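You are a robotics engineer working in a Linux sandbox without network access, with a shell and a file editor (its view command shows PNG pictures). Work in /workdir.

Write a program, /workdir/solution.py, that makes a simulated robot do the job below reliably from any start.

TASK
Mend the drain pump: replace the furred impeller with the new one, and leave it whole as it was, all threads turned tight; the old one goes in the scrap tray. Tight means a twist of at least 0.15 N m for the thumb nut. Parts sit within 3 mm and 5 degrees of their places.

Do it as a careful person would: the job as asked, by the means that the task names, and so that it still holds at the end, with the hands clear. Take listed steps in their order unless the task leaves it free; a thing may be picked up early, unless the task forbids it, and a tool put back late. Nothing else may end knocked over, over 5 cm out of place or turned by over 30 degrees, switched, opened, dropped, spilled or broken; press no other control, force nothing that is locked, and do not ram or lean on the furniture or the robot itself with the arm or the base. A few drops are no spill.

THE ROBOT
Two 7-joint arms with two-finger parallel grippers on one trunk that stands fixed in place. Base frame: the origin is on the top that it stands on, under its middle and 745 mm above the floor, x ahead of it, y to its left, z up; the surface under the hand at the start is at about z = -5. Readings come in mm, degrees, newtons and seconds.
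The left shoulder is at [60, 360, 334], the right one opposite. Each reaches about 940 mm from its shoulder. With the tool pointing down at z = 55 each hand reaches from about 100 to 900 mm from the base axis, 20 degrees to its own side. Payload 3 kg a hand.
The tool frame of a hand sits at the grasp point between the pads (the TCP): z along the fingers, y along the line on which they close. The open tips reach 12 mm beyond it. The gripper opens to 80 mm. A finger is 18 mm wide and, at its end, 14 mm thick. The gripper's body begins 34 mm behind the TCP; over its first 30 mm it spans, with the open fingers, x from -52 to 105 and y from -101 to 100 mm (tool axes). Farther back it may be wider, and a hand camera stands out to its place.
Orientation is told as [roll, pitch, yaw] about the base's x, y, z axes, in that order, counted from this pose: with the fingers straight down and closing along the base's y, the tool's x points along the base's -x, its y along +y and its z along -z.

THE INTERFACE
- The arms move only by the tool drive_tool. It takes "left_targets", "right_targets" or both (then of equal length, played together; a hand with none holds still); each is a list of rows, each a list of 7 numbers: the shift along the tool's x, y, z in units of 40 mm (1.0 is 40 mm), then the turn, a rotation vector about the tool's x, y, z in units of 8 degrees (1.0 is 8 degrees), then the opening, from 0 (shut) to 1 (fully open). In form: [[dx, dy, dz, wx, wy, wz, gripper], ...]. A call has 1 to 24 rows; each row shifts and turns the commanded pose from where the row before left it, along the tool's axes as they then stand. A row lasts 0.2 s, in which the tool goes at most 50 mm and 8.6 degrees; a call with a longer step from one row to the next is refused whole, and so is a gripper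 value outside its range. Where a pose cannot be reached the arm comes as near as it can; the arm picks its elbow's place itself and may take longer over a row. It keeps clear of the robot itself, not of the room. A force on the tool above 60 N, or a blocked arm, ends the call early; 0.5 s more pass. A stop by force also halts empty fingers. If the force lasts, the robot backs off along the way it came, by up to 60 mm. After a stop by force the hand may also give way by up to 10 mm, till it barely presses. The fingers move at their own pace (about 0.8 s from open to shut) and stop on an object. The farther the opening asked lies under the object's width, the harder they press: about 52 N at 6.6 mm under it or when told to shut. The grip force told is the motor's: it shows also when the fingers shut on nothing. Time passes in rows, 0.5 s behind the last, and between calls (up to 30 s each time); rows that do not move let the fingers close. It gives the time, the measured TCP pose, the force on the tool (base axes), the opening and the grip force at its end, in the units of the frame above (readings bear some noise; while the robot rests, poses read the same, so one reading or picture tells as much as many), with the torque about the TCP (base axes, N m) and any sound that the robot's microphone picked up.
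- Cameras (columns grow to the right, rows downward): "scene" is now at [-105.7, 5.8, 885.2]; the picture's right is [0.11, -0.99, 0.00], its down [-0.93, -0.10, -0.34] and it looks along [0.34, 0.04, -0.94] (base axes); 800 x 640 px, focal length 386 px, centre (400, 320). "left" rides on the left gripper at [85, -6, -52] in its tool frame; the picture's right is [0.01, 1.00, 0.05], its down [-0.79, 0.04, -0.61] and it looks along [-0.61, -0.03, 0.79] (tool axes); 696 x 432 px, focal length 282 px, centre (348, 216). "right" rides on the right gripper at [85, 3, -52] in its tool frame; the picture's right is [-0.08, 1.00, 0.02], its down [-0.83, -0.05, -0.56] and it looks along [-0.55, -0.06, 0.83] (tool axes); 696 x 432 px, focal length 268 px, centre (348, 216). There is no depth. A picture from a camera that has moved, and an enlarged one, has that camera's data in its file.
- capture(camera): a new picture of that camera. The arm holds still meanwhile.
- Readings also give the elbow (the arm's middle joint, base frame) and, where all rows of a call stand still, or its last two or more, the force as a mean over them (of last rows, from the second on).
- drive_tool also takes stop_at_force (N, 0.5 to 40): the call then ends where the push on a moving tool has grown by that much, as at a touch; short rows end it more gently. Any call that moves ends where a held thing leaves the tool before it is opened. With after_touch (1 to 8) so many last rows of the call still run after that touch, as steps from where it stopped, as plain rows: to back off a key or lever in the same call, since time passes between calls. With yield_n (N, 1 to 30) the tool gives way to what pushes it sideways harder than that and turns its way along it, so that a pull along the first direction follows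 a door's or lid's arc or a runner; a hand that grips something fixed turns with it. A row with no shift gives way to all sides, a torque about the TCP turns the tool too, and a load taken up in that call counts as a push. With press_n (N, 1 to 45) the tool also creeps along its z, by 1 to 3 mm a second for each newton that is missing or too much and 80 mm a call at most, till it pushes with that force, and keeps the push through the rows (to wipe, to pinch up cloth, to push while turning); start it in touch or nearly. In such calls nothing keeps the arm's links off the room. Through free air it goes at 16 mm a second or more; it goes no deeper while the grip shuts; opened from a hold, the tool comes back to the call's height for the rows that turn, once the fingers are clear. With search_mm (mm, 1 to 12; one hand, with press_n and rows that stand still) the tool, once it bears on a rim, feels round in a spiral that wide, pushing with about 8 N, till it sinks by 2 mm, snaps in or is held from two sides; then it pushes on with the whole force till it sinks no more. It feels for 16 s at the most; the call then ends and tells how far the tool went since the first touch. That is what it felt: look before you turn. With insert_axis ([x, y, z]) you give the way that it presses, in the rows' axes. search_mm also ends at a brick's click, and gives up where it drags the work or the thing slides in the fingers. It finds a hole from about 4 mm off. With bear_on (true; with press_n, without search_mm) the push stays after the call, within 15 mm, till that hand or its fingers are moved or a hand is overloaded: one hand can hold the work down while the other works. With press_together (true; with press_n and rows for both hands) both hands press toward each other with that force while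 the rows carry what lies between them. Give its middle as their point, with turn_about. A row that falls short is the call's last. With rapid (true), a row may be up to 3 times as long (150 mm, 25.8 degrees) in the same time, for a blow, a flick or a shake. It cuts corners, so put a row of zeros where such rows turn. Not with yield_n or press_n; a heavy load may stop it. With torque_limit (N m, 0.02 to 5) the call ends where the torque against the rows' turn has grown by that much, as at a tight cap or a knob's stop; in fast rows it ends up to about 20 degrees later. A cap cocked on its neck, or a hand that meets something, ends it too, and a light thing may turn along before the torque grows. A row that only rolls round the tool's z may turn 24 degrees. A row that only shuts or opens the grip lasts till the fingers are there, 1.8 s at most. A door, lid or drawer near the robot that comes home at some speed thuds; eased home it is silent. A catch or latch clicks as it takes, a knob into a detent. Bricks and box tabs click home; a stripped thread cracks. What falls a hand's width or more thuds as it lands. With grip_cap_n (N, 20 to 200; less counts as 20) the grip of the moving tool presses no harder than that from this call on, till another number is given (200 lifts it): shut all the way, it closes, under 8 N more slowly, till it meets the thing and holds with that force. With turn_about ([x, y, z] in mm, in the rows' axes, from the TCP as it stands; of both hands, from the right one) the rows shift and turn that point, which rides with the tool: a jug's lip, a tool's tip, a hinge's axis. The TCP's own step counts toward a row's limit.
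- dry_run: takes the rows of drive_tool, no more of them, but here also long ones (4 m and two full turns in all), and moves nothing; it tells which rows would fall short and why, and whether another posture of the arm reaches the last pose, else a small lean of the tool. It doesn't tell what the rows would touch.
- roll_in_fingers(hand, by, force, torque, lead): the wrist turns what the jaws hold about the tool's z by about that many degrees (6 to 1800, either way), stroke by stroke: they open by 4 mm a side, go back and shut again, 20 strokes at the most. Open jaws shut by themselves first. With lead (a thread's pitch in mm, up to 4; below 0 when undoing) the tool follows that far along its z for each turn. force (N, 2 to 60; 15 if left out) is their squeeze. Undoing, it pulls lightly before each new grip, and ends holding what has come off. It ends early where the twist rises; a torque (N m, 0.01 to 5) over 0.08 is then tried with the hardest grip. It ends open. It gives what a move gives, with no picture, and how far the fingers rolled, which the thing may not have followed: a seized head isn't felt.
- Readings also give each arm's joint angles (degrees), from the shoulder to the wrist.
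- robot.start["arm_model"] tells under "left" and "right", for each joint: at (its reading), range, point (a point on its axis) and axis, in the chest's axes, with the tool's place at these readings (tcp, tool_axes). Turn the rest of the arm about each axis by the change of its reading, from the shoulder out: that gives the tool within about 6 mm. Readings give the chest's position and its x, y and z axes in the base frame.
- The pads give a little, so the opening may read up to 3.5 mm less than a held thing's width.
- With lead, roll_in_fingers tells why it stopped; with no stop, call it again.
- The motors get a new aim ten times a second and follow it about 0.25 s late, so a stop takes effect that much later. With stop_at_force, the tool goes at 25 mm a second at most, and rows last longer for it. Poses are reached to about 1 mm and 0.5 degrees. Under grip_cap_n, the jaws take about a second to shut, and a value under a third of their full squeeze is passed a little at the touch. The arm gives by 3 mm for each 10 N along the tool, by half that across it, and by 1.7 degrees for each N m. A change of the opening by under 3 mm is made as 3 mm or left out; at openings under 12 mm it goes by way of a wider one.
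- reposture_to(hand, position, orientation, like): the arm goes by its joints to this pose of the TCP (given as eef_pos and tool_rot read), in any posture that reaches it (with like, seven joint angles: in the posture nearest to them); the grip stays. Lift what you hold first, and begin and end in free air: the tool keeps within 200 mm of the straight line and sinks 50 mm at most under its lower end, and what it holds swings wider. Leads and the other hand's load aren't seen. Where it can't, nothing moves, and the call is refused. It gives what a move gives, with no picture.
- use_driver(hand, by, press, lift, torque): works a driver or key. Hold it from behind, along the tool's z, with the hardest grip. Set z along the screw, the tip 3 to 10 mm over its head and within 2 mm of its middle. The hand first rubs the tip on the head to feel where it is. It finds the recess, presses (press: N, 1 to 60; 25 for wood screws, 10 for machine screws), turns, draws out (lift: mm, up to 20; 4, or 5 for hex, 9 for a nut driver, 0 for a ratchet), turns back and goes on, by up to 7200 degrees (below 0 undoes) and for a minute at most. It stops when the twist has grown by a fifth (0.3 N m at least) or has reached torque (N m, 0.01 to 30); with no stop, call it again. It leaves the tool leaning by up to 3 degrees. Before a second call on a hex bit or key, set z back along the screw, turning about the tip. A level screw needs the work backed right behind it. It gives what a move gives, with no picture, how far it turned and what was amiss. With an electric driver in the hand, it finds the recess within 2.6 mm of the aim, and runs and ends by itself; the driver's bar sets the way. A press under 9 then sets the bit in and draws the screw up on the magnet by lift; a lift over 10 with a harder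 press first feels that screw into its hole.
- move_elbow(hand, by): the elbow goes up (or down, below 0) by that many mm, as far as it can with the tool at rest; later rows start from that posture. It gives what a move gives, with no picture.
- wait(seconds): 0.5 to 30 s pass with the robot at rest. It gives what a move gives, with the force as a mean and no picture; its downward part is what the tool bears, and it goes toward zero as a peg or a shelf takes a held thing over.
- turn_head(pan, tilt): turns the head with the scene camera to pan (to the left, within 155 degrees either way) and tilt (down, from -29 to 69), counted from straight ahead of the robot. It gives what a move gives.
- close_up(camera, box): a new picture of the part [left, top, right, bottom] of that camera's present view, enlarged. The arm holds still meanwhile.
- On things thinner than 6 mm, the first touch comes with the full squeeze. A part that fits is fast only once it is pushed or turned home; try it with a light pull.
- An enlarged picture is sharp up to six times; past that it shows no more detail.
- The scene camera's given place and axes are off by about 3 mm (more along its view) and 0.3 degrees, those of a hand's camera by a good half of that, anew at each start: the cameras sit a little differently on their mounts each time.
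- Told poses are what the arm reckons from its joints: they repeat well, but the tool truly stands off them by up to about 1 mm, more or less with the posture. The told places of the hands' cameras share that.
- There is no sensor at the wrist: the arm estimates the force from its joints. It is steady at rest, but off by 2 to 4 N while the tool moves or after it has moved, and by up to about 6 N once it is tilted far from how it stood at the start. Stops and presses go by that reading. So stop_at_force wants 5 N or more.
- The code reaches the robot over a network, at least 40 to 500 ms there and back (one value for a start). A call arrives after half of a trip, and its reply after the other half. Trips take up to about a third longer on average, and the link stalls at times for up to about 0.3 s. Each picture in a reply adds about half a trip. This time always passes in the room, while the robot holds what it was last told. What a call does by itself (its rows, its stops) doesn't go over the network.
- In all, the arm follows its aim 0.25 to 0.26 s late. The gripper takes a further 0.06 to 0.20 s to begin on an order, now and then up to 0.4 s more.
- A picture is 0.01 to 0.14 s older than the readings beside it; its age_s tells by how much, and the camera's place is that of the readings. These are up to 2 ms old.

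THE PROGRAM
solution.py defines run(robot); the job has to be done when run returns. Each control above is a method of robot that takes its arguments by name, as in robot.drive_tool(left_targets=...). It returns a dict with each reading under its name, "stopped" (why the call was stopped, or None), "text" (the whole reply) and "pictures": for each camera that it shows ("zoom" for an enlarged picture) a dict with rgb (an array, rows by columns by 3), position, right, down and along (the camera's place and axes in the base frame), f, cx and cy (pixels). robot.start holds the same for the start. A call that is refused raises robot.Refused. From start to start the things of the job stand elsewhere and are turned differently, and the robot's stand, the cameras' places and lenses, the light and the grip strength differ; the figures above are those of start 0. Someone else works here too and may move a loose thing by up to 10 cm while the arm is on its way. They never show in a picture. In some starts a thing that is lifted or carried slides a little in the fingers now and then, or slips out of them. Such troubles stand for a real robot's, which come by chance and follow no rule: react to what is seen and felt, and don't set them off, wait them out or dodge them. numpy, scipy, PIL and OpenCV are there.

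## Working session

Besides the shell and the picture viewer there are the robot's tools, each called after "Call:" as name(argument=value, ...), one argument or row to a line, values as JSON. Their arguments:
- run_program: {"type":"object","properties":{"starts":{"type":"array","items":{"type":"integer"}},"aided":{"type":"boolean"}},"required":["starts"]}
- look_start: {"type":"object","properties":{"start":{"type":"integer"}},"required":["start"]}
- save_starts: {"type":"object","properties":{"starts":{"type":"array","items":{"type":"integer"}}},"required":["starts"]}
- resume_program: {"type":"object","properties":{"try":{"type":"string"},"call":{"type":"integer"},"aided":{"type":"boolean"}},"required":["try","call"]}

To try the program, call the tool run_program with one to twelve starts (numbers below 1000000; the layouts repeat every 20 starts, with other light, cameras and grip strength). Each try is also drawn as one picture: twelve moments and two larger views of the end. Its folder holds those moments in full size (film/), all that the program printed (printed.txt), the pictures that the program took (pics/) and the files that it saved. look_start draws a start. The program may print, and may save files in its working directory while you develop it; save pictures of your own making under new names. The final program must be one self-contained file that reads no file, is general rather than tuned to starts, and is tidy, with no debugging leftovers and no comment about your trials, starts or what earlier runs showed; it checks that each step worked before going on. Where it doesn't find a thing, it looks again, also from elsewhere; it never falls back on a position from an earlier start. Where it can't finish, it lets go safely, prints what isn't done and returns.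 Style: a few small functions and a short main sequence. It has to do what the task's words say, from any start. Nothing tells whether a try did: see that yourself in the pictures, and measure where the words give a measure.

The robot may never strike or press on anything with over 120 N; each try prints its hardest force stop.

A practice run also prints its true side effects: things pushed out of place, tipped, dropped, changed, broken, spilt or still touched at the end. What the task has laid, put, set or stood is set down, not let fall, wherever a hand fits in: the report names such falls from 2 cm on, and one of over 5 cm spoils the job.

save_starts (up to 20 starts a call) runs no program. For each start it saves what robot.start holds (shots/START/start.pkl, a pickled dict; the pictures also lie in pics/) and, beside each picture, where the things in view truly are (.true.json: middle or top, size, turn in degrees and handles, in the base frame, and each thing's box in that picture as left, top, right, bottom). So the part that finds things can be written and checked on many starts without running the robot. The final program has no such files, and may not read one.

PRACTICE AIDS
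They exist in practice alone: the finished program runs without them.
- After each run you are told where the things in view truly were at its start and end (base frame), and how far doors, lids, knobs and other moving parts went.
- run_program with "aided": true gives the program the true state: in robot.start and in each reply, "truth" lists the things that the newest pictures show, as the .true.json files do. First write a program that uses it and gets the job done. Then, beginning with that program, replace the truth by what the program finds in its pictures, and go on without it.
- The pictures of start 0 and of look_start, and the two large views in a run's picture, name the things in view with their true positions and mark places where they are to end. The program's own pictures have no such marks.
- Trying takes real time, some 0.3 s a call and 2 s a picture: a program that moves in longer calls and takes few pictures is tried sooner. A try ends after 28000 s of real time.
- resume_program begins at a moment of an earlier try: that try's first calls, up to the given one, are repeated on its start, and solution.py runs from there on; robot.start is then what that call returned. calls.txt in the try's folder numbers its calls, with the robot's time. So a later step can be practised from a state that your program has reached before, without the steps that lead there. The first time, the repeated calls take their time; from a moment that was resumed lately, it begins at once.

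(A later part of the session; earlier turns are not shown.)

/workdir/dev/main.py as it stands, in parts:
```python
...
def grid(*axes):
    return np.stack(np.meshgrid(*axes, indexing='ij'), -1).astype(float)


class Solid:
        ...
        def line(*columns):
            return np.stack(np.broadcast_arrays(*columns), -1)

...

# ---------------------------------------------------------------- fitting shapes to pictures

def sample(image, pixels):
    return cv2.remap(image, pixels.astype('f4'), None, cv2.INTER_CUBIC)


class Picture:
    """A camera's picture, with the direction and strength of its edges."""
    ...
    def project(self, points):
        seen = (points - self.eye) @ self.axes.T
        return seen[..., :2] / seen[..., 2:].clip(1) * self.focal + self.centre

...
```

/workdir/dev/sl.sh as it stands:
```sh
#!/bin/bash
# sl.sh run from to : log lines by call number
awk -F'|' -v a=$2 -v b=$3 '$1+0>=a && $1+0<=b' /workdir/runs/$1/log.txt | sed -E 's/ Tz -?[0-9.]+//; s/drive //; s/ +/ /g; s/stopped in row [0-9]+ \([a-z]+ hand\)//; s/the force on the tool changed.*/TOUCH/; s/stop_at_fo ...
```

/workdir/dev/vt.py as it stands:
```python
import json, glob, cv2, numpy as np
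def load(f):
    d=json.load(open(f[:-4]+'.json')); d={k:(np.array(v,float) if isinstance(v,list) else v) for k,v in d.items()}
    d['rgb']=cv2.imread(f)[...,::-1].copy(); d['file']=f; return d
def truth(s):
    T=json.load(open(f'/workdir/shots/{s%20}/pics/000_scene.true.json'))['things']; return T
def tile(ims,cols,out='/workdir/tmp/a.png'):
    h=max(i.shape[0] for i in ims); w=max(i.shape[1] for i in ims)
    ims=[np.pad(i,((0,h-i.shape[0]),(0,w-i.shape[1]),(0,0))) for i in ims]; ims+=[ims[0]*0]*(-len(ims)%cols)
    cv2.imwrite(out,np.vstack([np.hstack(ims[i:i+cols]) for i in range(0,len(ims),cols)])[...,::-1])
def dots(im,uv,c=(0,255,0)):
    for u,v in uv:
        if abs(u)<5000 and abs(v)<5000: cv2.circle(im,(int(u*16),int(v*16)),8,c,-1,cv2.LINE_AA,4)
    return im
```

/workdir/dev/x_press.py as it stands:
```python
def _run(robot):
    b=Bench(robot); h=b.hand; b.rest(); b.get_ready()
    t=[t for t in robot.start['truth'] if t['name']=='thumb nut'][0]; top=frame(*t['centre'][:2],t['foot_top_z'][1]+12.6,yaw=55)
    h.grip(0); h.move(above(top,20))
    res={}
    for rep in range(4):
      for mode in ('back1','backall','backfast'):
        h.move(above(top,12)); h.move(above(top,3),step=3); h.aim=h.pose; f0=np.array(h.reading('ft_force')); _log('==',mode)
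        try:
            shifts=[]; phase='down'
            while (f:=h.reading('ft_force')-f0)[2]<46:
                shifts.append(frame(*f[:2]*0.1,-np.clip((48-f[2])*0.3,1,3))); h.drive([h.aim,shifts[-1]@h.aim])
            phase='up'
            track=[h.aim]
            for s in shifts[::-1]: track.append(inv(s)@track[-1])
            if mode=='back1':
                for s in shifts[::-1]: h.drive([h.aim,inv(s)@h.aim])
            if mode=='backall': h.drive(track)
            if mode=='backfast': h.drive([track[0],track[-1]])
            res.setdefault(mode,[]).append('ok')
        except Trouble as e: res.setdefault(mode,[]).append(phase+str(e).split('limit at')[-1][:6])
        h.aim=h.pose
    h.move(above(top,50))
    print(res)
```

View /tmp/w.png

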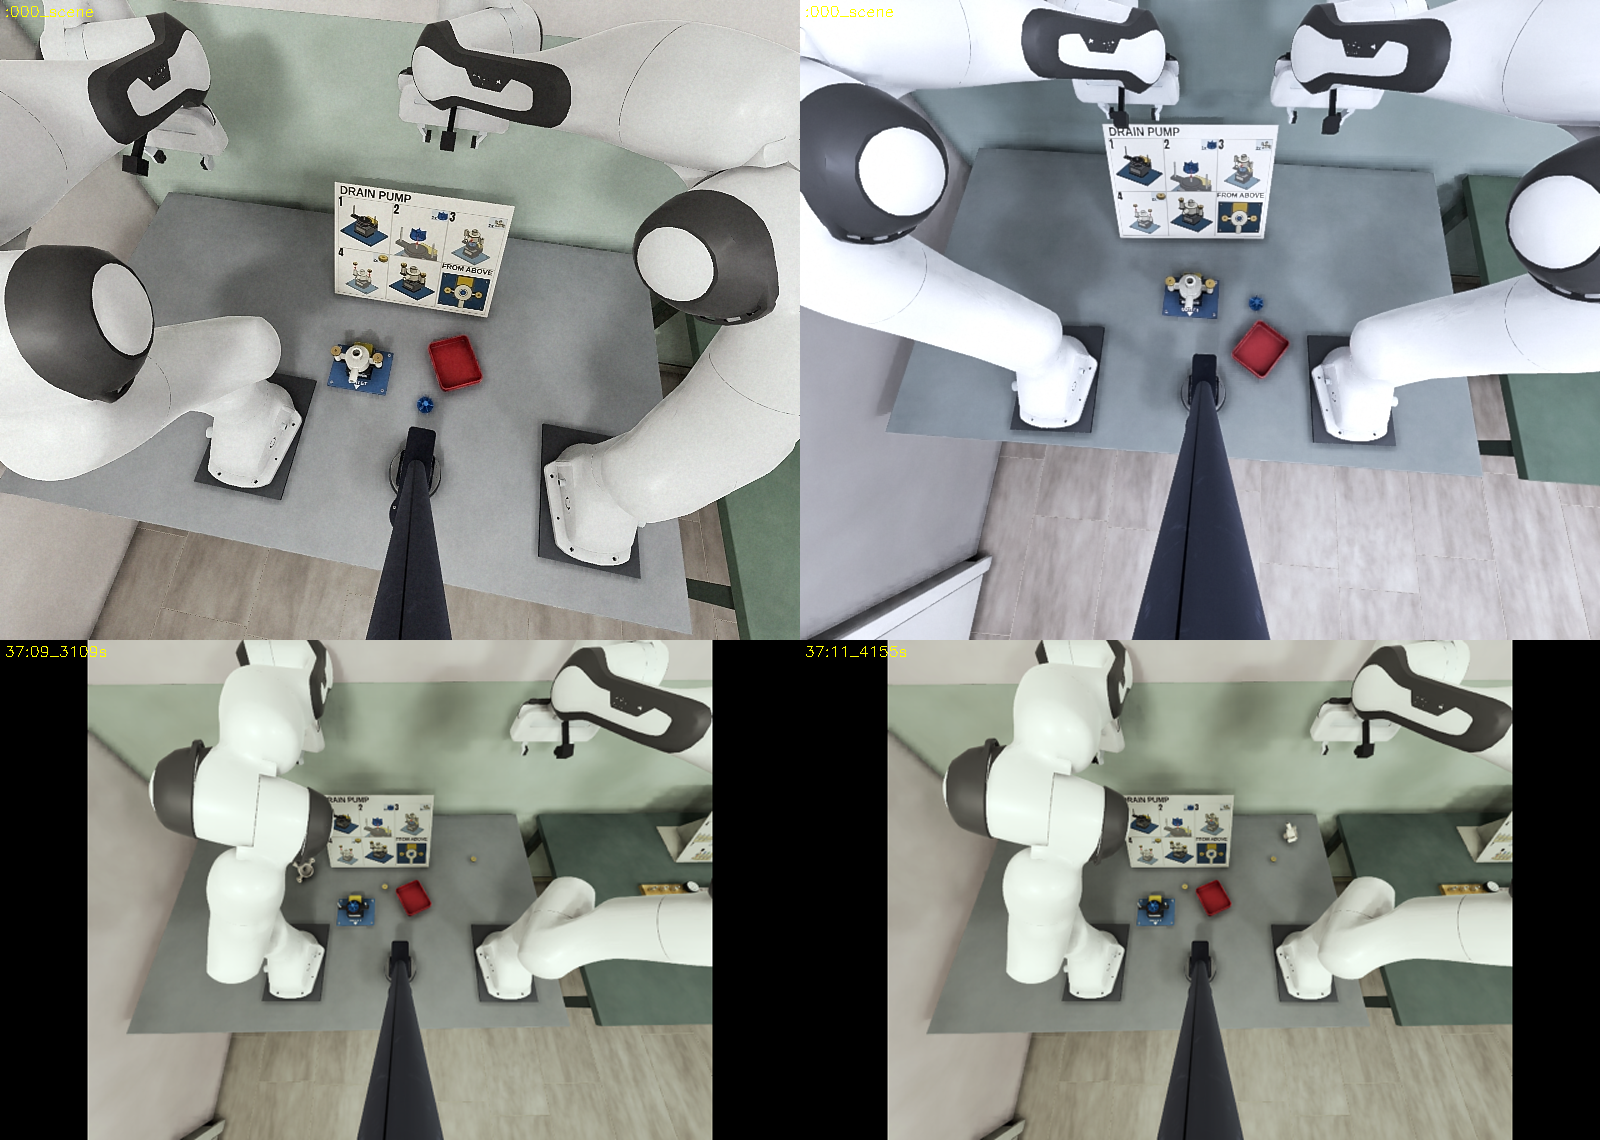

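```bash
cd /workdir/dev; cat > /tmp/t.py <<'E'
from mock import *
ims=[]
for s in range(20):
    st=pickle.load(open(f'/workdir/shots/{s}/start.pkl','rb')); P=Picture(st['pictures']['scene'])
    T=truth(s); L=[t for t in T if t['name']=='leaflet'][0]; z=L['foot_top_z'][0]
    G=grid(np.arange(900,-300,-4),np.arange(900,-900,-4),z)[:,:,0]
    im=sample(P.rgb,P.project(G)).clip(0,255).astype('u1')[...,::-1].copy()
    for x in (600,700,800): cv2.line(im,(0,(900-x)//4),(450,(900-x)//4),(0,0,255),1)
    cv2.putText(im,f"{s} L{L['centre'][0]:.0f} y{L['yaw']:.0f}",(5,290),0,.6,(0,255,255),2); ims.append(im)
cv2.imwrite('/tmp/w.png',np.vstack([np.hstack(ims[i:i+4]) for i in range(0,20,4)]))
E
PYTHONPATH=. python3 /tmp/t.py
```

```text
Traceback (most recent call last):
  File "/tmp/t.py", line 1, in <module>
    from mock import *
  File "/workdir/dev/mock.py", line 2, in <module>
    from vt import *
  File "/workdir/dev/vt.py", line 1, in <module>
    import json, glob, cv2, numpy as np
ModuleNotFoundError: No module named 'cv2'
```

View /tmp/w.png

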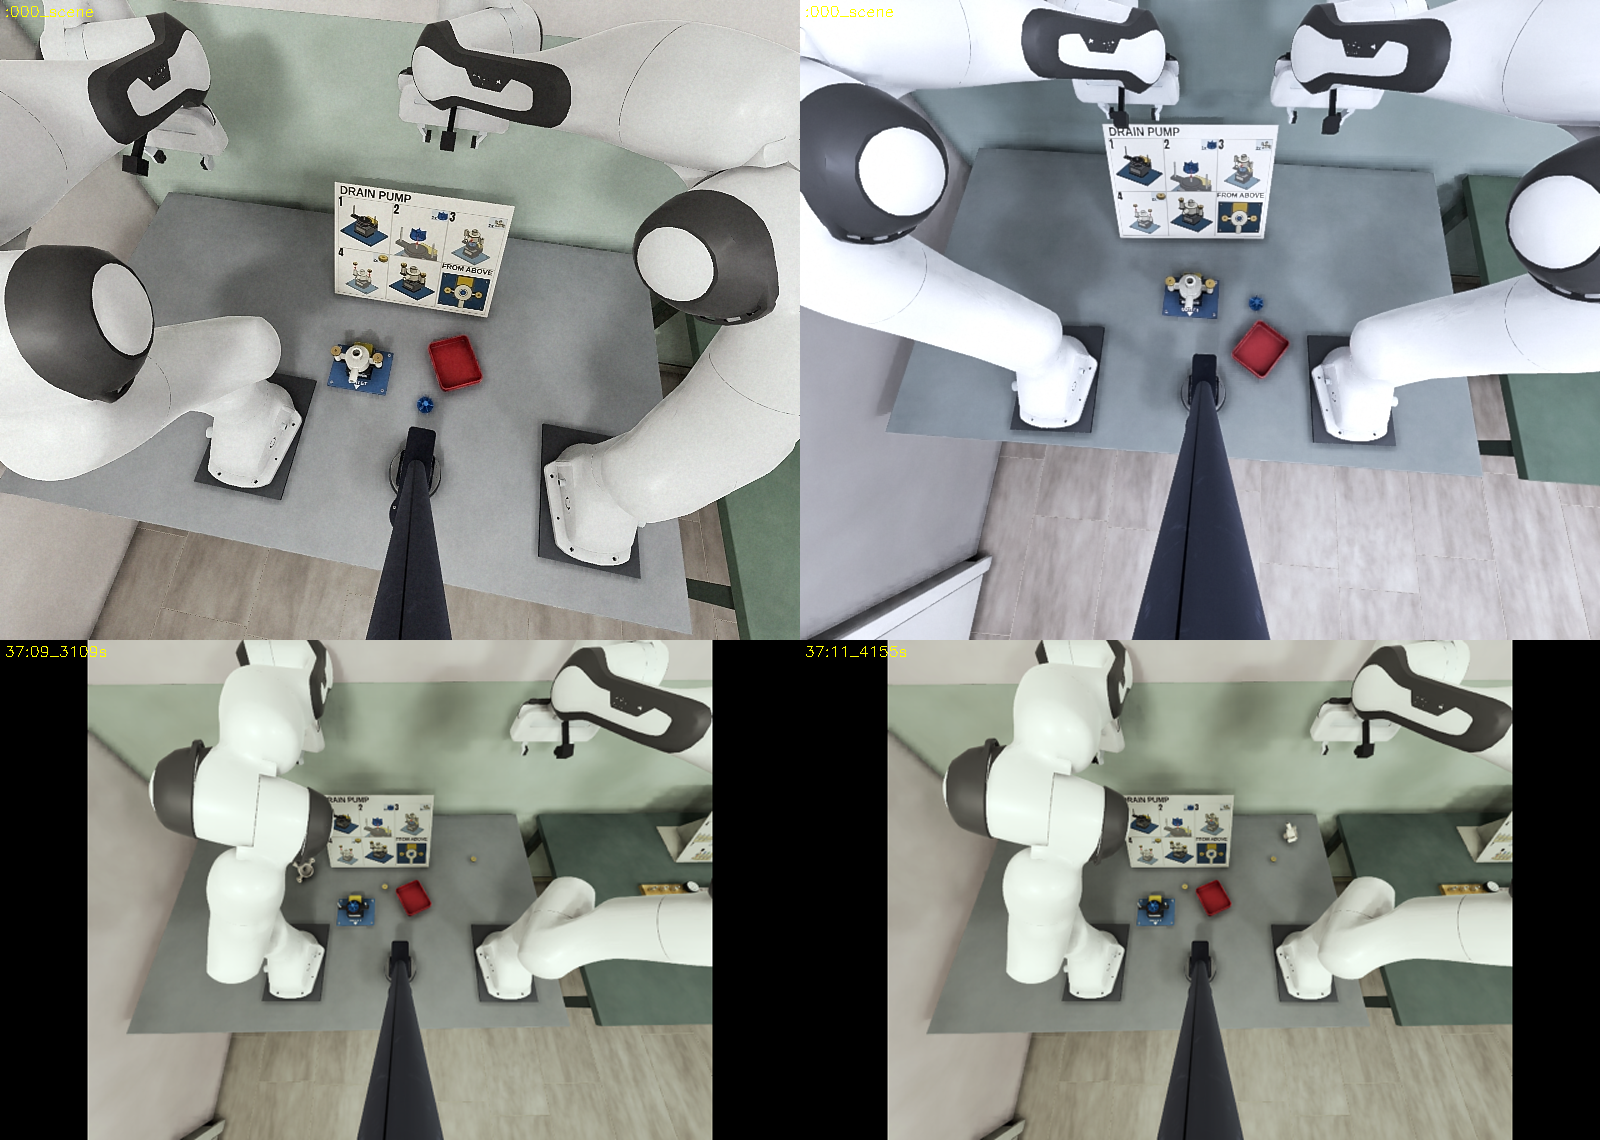

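```bash
cd /workdir/dev; sed -i 's#/tmp/w.png#/tmp/w2.png#' /tmp/t.py; PYTHONPATH=.:$PYTHONPATH python3 /tmp/t.py && ls -la /tmp/w2.png
```

```text
-rw-r--r-- 1 agent agent 4349773 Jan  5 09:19 /tmp/w2.png
```

View /tmp/w2.png

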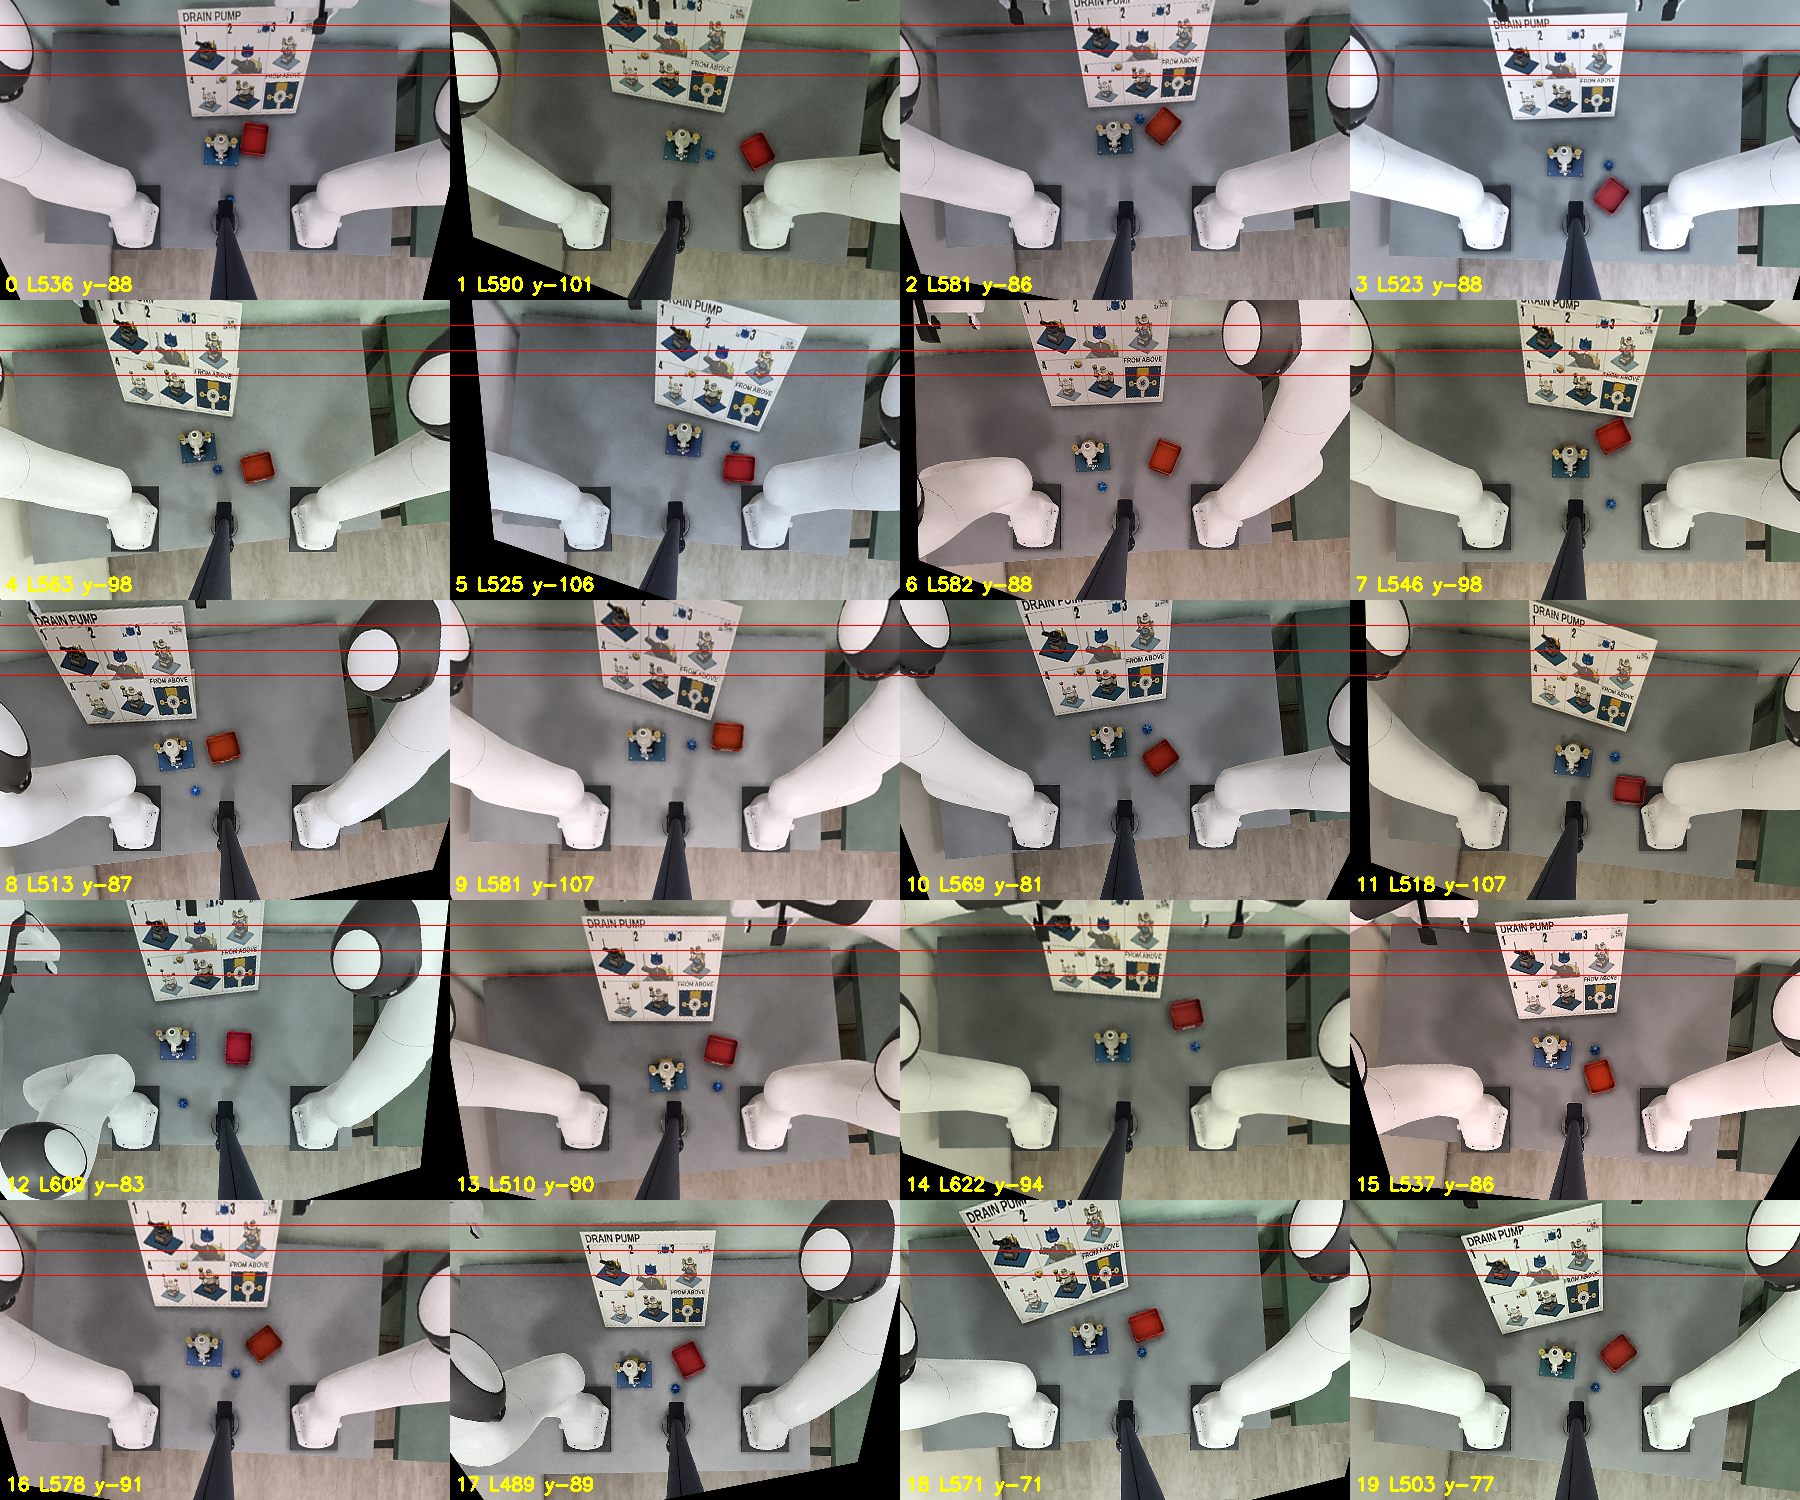

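```bash
cd /workdir; for d in runs/036_start* runs/035_start*; do grep -B1 -E '^[0-9|]+  \*.*blocked' $d/log.txt | grep -E 'drive' | head -6 | sed -E "s/^/${d##*start} /; s/ Tz -?[0-9.]+//; s/drive //; s/ +/ /g; s/stopped in row ([0-9]+) \([a-z]+ hand\): the arm was/r\1/" | cut -c1-175 | grep blocked; done
```

```text
37 856|1816 * r [494.1 -270.1 253.2] [-0.1 35.6 1.3] F[-2 1 -2] gap 35.9 j[130 -19 -117 117 -8 90 19] r3 blocked (hand on something 
37 865|1824 * r [505.8 -270.0 288.8] [-0.1 35.6 1.3] F[-2 1 -2] gap 11.0 j[130 -19 -115 112 -7 95 19] r3 blocked (hand on something 
37 866|1826 * r [493.2 -271.4 289.1] [-0.3 35.8 1.2] F[-0 2 -0] gap 11.0 j[127 -16 -114 115 -5 94 17] r1 blocked (hand on something 
37 867|1828 * r [480.9 -272.1 290.1] [-0.3 39.5 1.0] F[-0 1 -2] gap 11.0 j[127 -17 -113 114 -5 98 18] r1 blocked (hand on something 
39 199|799 * r [445.0 -229.1 294.3] [-0.3 51.6 -0.4] F[2 -1 1] gap 20.1 j[67 19 -59 112 19 111 0] r13 blocked (hand on something 
39 215|827 * r [444.2 -309.7 26.1] [-0.3 58.2 -30.2] F[2 -2 -0] gap 30.9 j[40 53 -44 115 48 97 -9] r3 blocked (hand on something 
39 218|831 * r [443.4 -309.2 28.0] [-0.5 58.6 -30.5] F[2 -2 -0] gap 41.8 j[40 52 -44 115 48 97 -9] r2 blocked (hand on something 
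41 687|1806 * l [587.6 389.3 149.3] [0.4 58.1 0.4] F[1 1 2] gap 48.2 j[-7 49 7 75 -6 114 1] r10 blocked 
41 690|1809 * l [575.7 390.9 150.0] [0.5 58.6 0.4] F[1 2 3] gap 59.2 j[-8 47 7 79 -6 113 1] r2 blocked (hand on something o 
41 693|1813 * l [564.0 392.3 151.7] [0.5 63.9 0.5] F[2 2 2] gap 70.2 j[-8 49 7 77 -6 118 1] r2 blocked (hand on something o 
43 213|679 * r [468.4 -331.1 42.9] [0.4 58.3 0.5] F[-0 -0 4] gap 31.5 j[21 44 -19 107 12 90 -8] r2 blocked 
43 216|682 * r [467.6 -331.0 44.3] [0.4 58.7 0.4] F[0 -0 4] gap 42.4 j[21 44 -19 107 12 91 -8] r2 blocked (hand on something 
43 217|683 * r [467.1 -330.8 45.3] [0.5 58.9 0.5] F[0 0 4] gap 42.4 j[21 44 -19 107 12 91 -8] r1 blocked (hand on something 
43 218|685 * r [454.2 -330.7 46.9] [0.6 59.3 0.6] F[0 0 3] gap 42.4 j[21 42 -19 110 12 90 -8] r1 blocked (hand on something 
31 228|833 * r [450.7 -403.4 30.0] [-0.3 58.3 -30.5] F[2 2 -3] gap 31.7 j[11 44 -25 112 28 89 -4] r3 blocked (hand on something 
31 231|837 * r [437.6 -400.9 31.8] [-0.6 59.0 -30.7] F[0 1 -3] gap 42.7 j[11 43 -25 115 28 88 -4] r2 blocked (hand on something 
31 234|841 * r [426.8 -399.9 36.1] [-6.7 63.7 -36.1] F[0 1 -3] gap 53.7 j[11 45 -24 113 26 93 -2] r2 blocked (hand on something 
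33 114|437 * r [460.5 -332.0 30.9] [-0.5 58.0 -0.7] F[2 2 -3] gap 31.8 j[21 44 -19 109 13 88 -7] r3 blocked (hand on something 
33 117|441 * r [459.4 -332.2 32.8] [-0.6 58.5 -0.8] F[3 1 -4] gap 42.9 j[21 44 -19 109 13 89 -7] r2 blocked (hand on something 
33 118|443 * r [447.3 -333.2 34.4] [-0.5 58.8 -0.7] F[2 1 -4] gap 42.9 j[21 43 -19 111 13 88 -7] r1 blocked (hand on something 
35 578|1505 * r [31.1 186.8 93.5] [-0.2 -25.4 85.7] F[1 0 -0] gap 50.8 j[105 25 -20 136 -54 -9 58] r11 blocked (arm near the robo 
```

```bash
cd /workdir; dev/sl.sh 036_start44 350 550 | grep -E ' m[0-9]|==|!!|DROP|dry|repos' | cut -c1-150 | awk '/dry/{if(d++>2)next} !/dry/{d=0} {print}' | tail -50; echo; dev/sl.sh 036_start38 223 252 | cut -c1-150 | tail -14
```

```text
354|1020 repos r [519.8 -380.0 430.5] [0.2 0.2 0.0] F[0 0 -1] gap 80.0 
357|1026 repos l [329.8 0.1 429.7] [0.0 0.2 -50.0] F[1 -1 0] gap 31.0 
361|1032 repos l [520.2 379.5 429.9] [-0.1 -0.1 0.1] F[2 1 -0] gap 31.0 
364|1038 repos r [330.4 -0.4 430.4] [0.0 -0.2 49.9] F[-1 -1 0] gap 80.0 
368|1044 m58 furred 0.80 [307.4 104.8 61.4]y6.2t0.6 d[0.5 0.5 -0.1] TRUE furred [307 104 72]t0 c0.87
372|1056 repos r [520.5 -379.8 430.1] [0.2 0.0 -0.1] F[-1 0 0] gap 80.0 
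375|1064 repos l [330.7 -0.1 430.3] [0.1 -0.1 -50.0] F[1 -0 -1] gap 31.0 
379|1071 m59 furred 0.79 [307.5 104.1 61.3]y6.0t0.6 d[0.1 -0.7 -0.0] TRUE furred [307 104 72]t0 c0.86
382|1075 m60 furred 0.72 [307.4 104.1 61.5]y6.1t0.3 d[-0.1 0.0 0.2] TRUE furred [307 104 72]t0 c0.88
394|1090 * DROP furred impeller [-18 -40 83]
395|1092 !! scrap: practice drop
403|1106 repos l [520.1 379.9 430.2] [0.2 -0.1 0.0] F[1 0 0] gap 11.0 
406|1112 repos r [330.1 -0.2 429.3] [0.0 -0.2 50.1] F[0 -0 -1] gap 80.0 
410|1118 m61 furred 0.72 [300.6 93.1 86.8]y62.8t161.1 d[-6.3 -11.2 19.4] TRUE new imp[224 26 8]t0 c-0.13
414|1152 m62 furred 0.34 [318.9 143.9 90.5]y110.2t151.0 d[14.8 13.7 29.0] TRUE new imp[224 26 8]t0 c-0.00
418|1186 m63 furred 0.52 [295.7 81.1 85.9]y-4.5t174.3 d[-13.9 2.6 24.5] TRUE new imp[224 26 8]t0 c-0.08
422|1220 m64 furred 0.20 [325.1 115.1 68.2]y-66.5t169.0 d[-17.6 6.9 16.7] TRUE new imp[224 26 8]t0 c0.30
426|1261 repos r [520.7 -380.3 429.7] [0.0 -0.1 -0.1] F[-1 -1 -2] gap 80.0 
432|1269 repos r [330.1 -0.0 430.1] [0.0 -0.1 50.0] F[-1 -0 -1] gap 80.0 
436|1276 m65 furred 0.68 [224.0 56.3 4.5]y82.1t32.1 d[-0.6 -1.5 7.1] TRUE furred [225 60 16]t32 c0.97
437|1276 m66 furred 0.67 [224.1 56.4 4.3]y82.1t32.0 d[0.1 0.1 -0.1] TRUE furred [225 60 16]t32 c0.97
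441|1311 m67 furred 0.67 [223.9 56.3 4.9]y81.9t32.4 d[-0.2 -0.1 0.5] TRUE furred [225 60 16]t32 c0.97
446|1326 repos r [520.0 -380.1 430.4] [-0.1 -0.1 0.0] F[-0 2 -2] gap 80.0 
449|1333 repos l [330.6 0.9 429.9] [0.1 0.1 -50.1] F[1 -0 -0] gap 11.0 
455|1343 m68 furred 0.78 [223.4 55.6 6.1]y82.0t31.5 d[-0.5 -0.7 1.3] TRUE furred [225 60 16]t32 c0.97
458|1347 m69 furred 0.83 [223.1 55.9 6.6]y82.1t31.5 d[-0.3 0.2 0.5] TRUE furred [225 60 16]t32 c0.93
461|1351 m70 furred (held) 0.87 [221.7 50.8 18.2]y86.1t27.3 d[1.1 1.4 -1.4] TRUE furred [223 55 28]t27 c0.82
467|1363 m71 furred (held) 0.87 [188.8 87.6 1.9]y78.0t15.3 d[0.2 -0.3 -0.1] TRUE furred [190 90 13]t15 c0.77
475|1382 repos l [519.7 379.9 429.6] [-0.2 0.0 0.1] F[1 -0 0] gap 45.8 
481|1390 repos r [329.6 -0.4 429.9] [0.0 0.2 50.0] F[0 1 -2] gap 80.0 
486|1398 m72 furred 0.79 [189.3 87.6 -3.4]y16.4t0.2 d[3.2 -0.2 -0.8] TRUE furred [189 88 8]t0 c0.97
487|1398 m73 furred 0.81 [189.2 87.5 -3.2]y16.4t0.4 d[-0.0 -0.1 0.2] TRUE furred [189 88 8]t0 c0.97
491|1432 m74 furred 0.82 [189.2 88.0 -3.3]y16.4t0.2 d[-0.0 0.5 -0.1] TRUE furred [189 88 8]t0 c0.96
495|1436 m75 furred 0.82 [189.2 88.0 -3.2]y16.4t0.2 d[-0.0 -0.0 0.1] TRUE furred [189 88 8]t0 c0.96
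500|1444 m76 furred 0.81 [188.3 88.2 -3.0]y16.5t0.5 d[-0.9 0.2 0.3] TRUE furred [189 88 8]t0 c0.96
503|1448 m77 furred 0.74 [188.0 88.4 -2.7]y16.4t0.2 d[-0.3 0.2 0.3] TRUE furred [189 88 8]t0 c0.95
506|1452 m78 furred (held) 0.61 [187.6 89.5 11.8]y16.6t0.4 d[-0.2 1.3 -0.8] TRUE furred [189 88 23]t0 c0.88
512|1465 m79 furred (held) 0.76 [190.0 89.3 -2.7]y-60.2t0.1 d[-0.3 -1.0 0.8] TRUE furred [190 89 8]t0 c0.88
518|1473 m80 furred 0.82 [190.3 88.7 -3.3]y-60.1t0.3 d[0.3 -0.6 -0.6] TRUE furred [190 89 8]t0 c0.96
522|1477 m81 furred 0.83 [190.3 88.8 -3.3]y-60.1t0.3 d[0.0 0.0 0.0] TRUE furred [190 89 8]t0 c0.96
526|1481 m82 furred 0.82 [189.9 88.8 -3.2]y-60.1t0.2 d[-0.4 0.0 0.1] TRUE furred [190 89 8]t0 c0.96
530|1486 m83 furred 0.81 [190.3 89.0 -3.1]y-60.2t0.4 d[0.4 0.2 0.1] TRUE furred [190 89 8]t0 c0.96
533|1490 m84 furred 0.77 [190.1 88.9 -2.5]y-60.1t0.5 d[-0.2 -0.1 0.5] TRUE furred [190 89 8]t0 c0.94
536|1494 m85 furred (held) 0.70 [191.3 89.9 11.8]y-60.3t0.1 d[1.4 0.9 -0.4] TRUE furred [191 88 23]t0 c0.91
540|1502 m86 furred (held) 0.73 [189.5 88.8 -2.9]y-60.2t0.4 d[-0.7 -1.3 0.1] TRUE furred [189 88 8]t0 c0.89
546|1510 m87 furred 0.83 [189.6 88.7 -3.3]y-60.1t0.3 d[0.1 -0.0 -0.4] TRUE furred [189 88 8]t0 c0.96
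546|1510 !! scrap: the furred impeller cannot be taken squarely

239|896 r [297.5 -39.8 98.5] [0.0 0.0 60.1] F[0 2 0] gap 80.0 
240|896 m35 thumb n 0.77 [299.0 -41.0 5.5]y20.2t179.0 d[1.0 -0.8 11.9] c0.91
241|896 m36 thumb n 0.77 [299.1 -40.9 5.3]y-9.4t179.2 d[0.0 0.0 -0.1] c0.90
243|918 r [297.5 -39.8 98.4] [0.0 0.0 60.1] F[0 2 0] gap 32.9 
244|924 r [310.0 -29.3 68.1] [0.1 -27.0 -141.8] F[1 2 1] gap 32.9 
245|925 r [310.3 -28.7 66.4] [0.1 -28.2 -135.2] F[1 2 1] gap 32.9 
246|928 * r {'saf': 10} [310.5 -28.5 41.0] [0.1 -28.1 -135.3] F[0 3 1] gap 32.9 
247|928 m37 thumb n 0.63 [298.9 -40.7 5.2]y-0.6t179.3 d[-0.1 0.2 -0.2] c0.88
248|930 r [307.8 -31.2 35.0] [0.1 -28.1 -135.3] F[1 1 1] gap 32.9 
249|931 * r {'saf': 10} [307.7 -31.9 32.9] [0.4 -27.9 -135.5] F[1 2 3] gap 32.9 : TOUCH
249|931 !! lay_aside: the fingers met something by the thumb nut
250|932 r [307.6 -32.0 33.0] [-0.1 -27.6 -134.8] F[1 2 2] gap 32.9 
251|934 r [307.6 -31.9 33.1] [-0.1 -27.6 -134.8] F[0 2 2] gap 44.0 
252|935 r [319.0 -20.9 64.8] [-0.1 -27.6 -134.8] F[0 1 1] gap 44.0 
```

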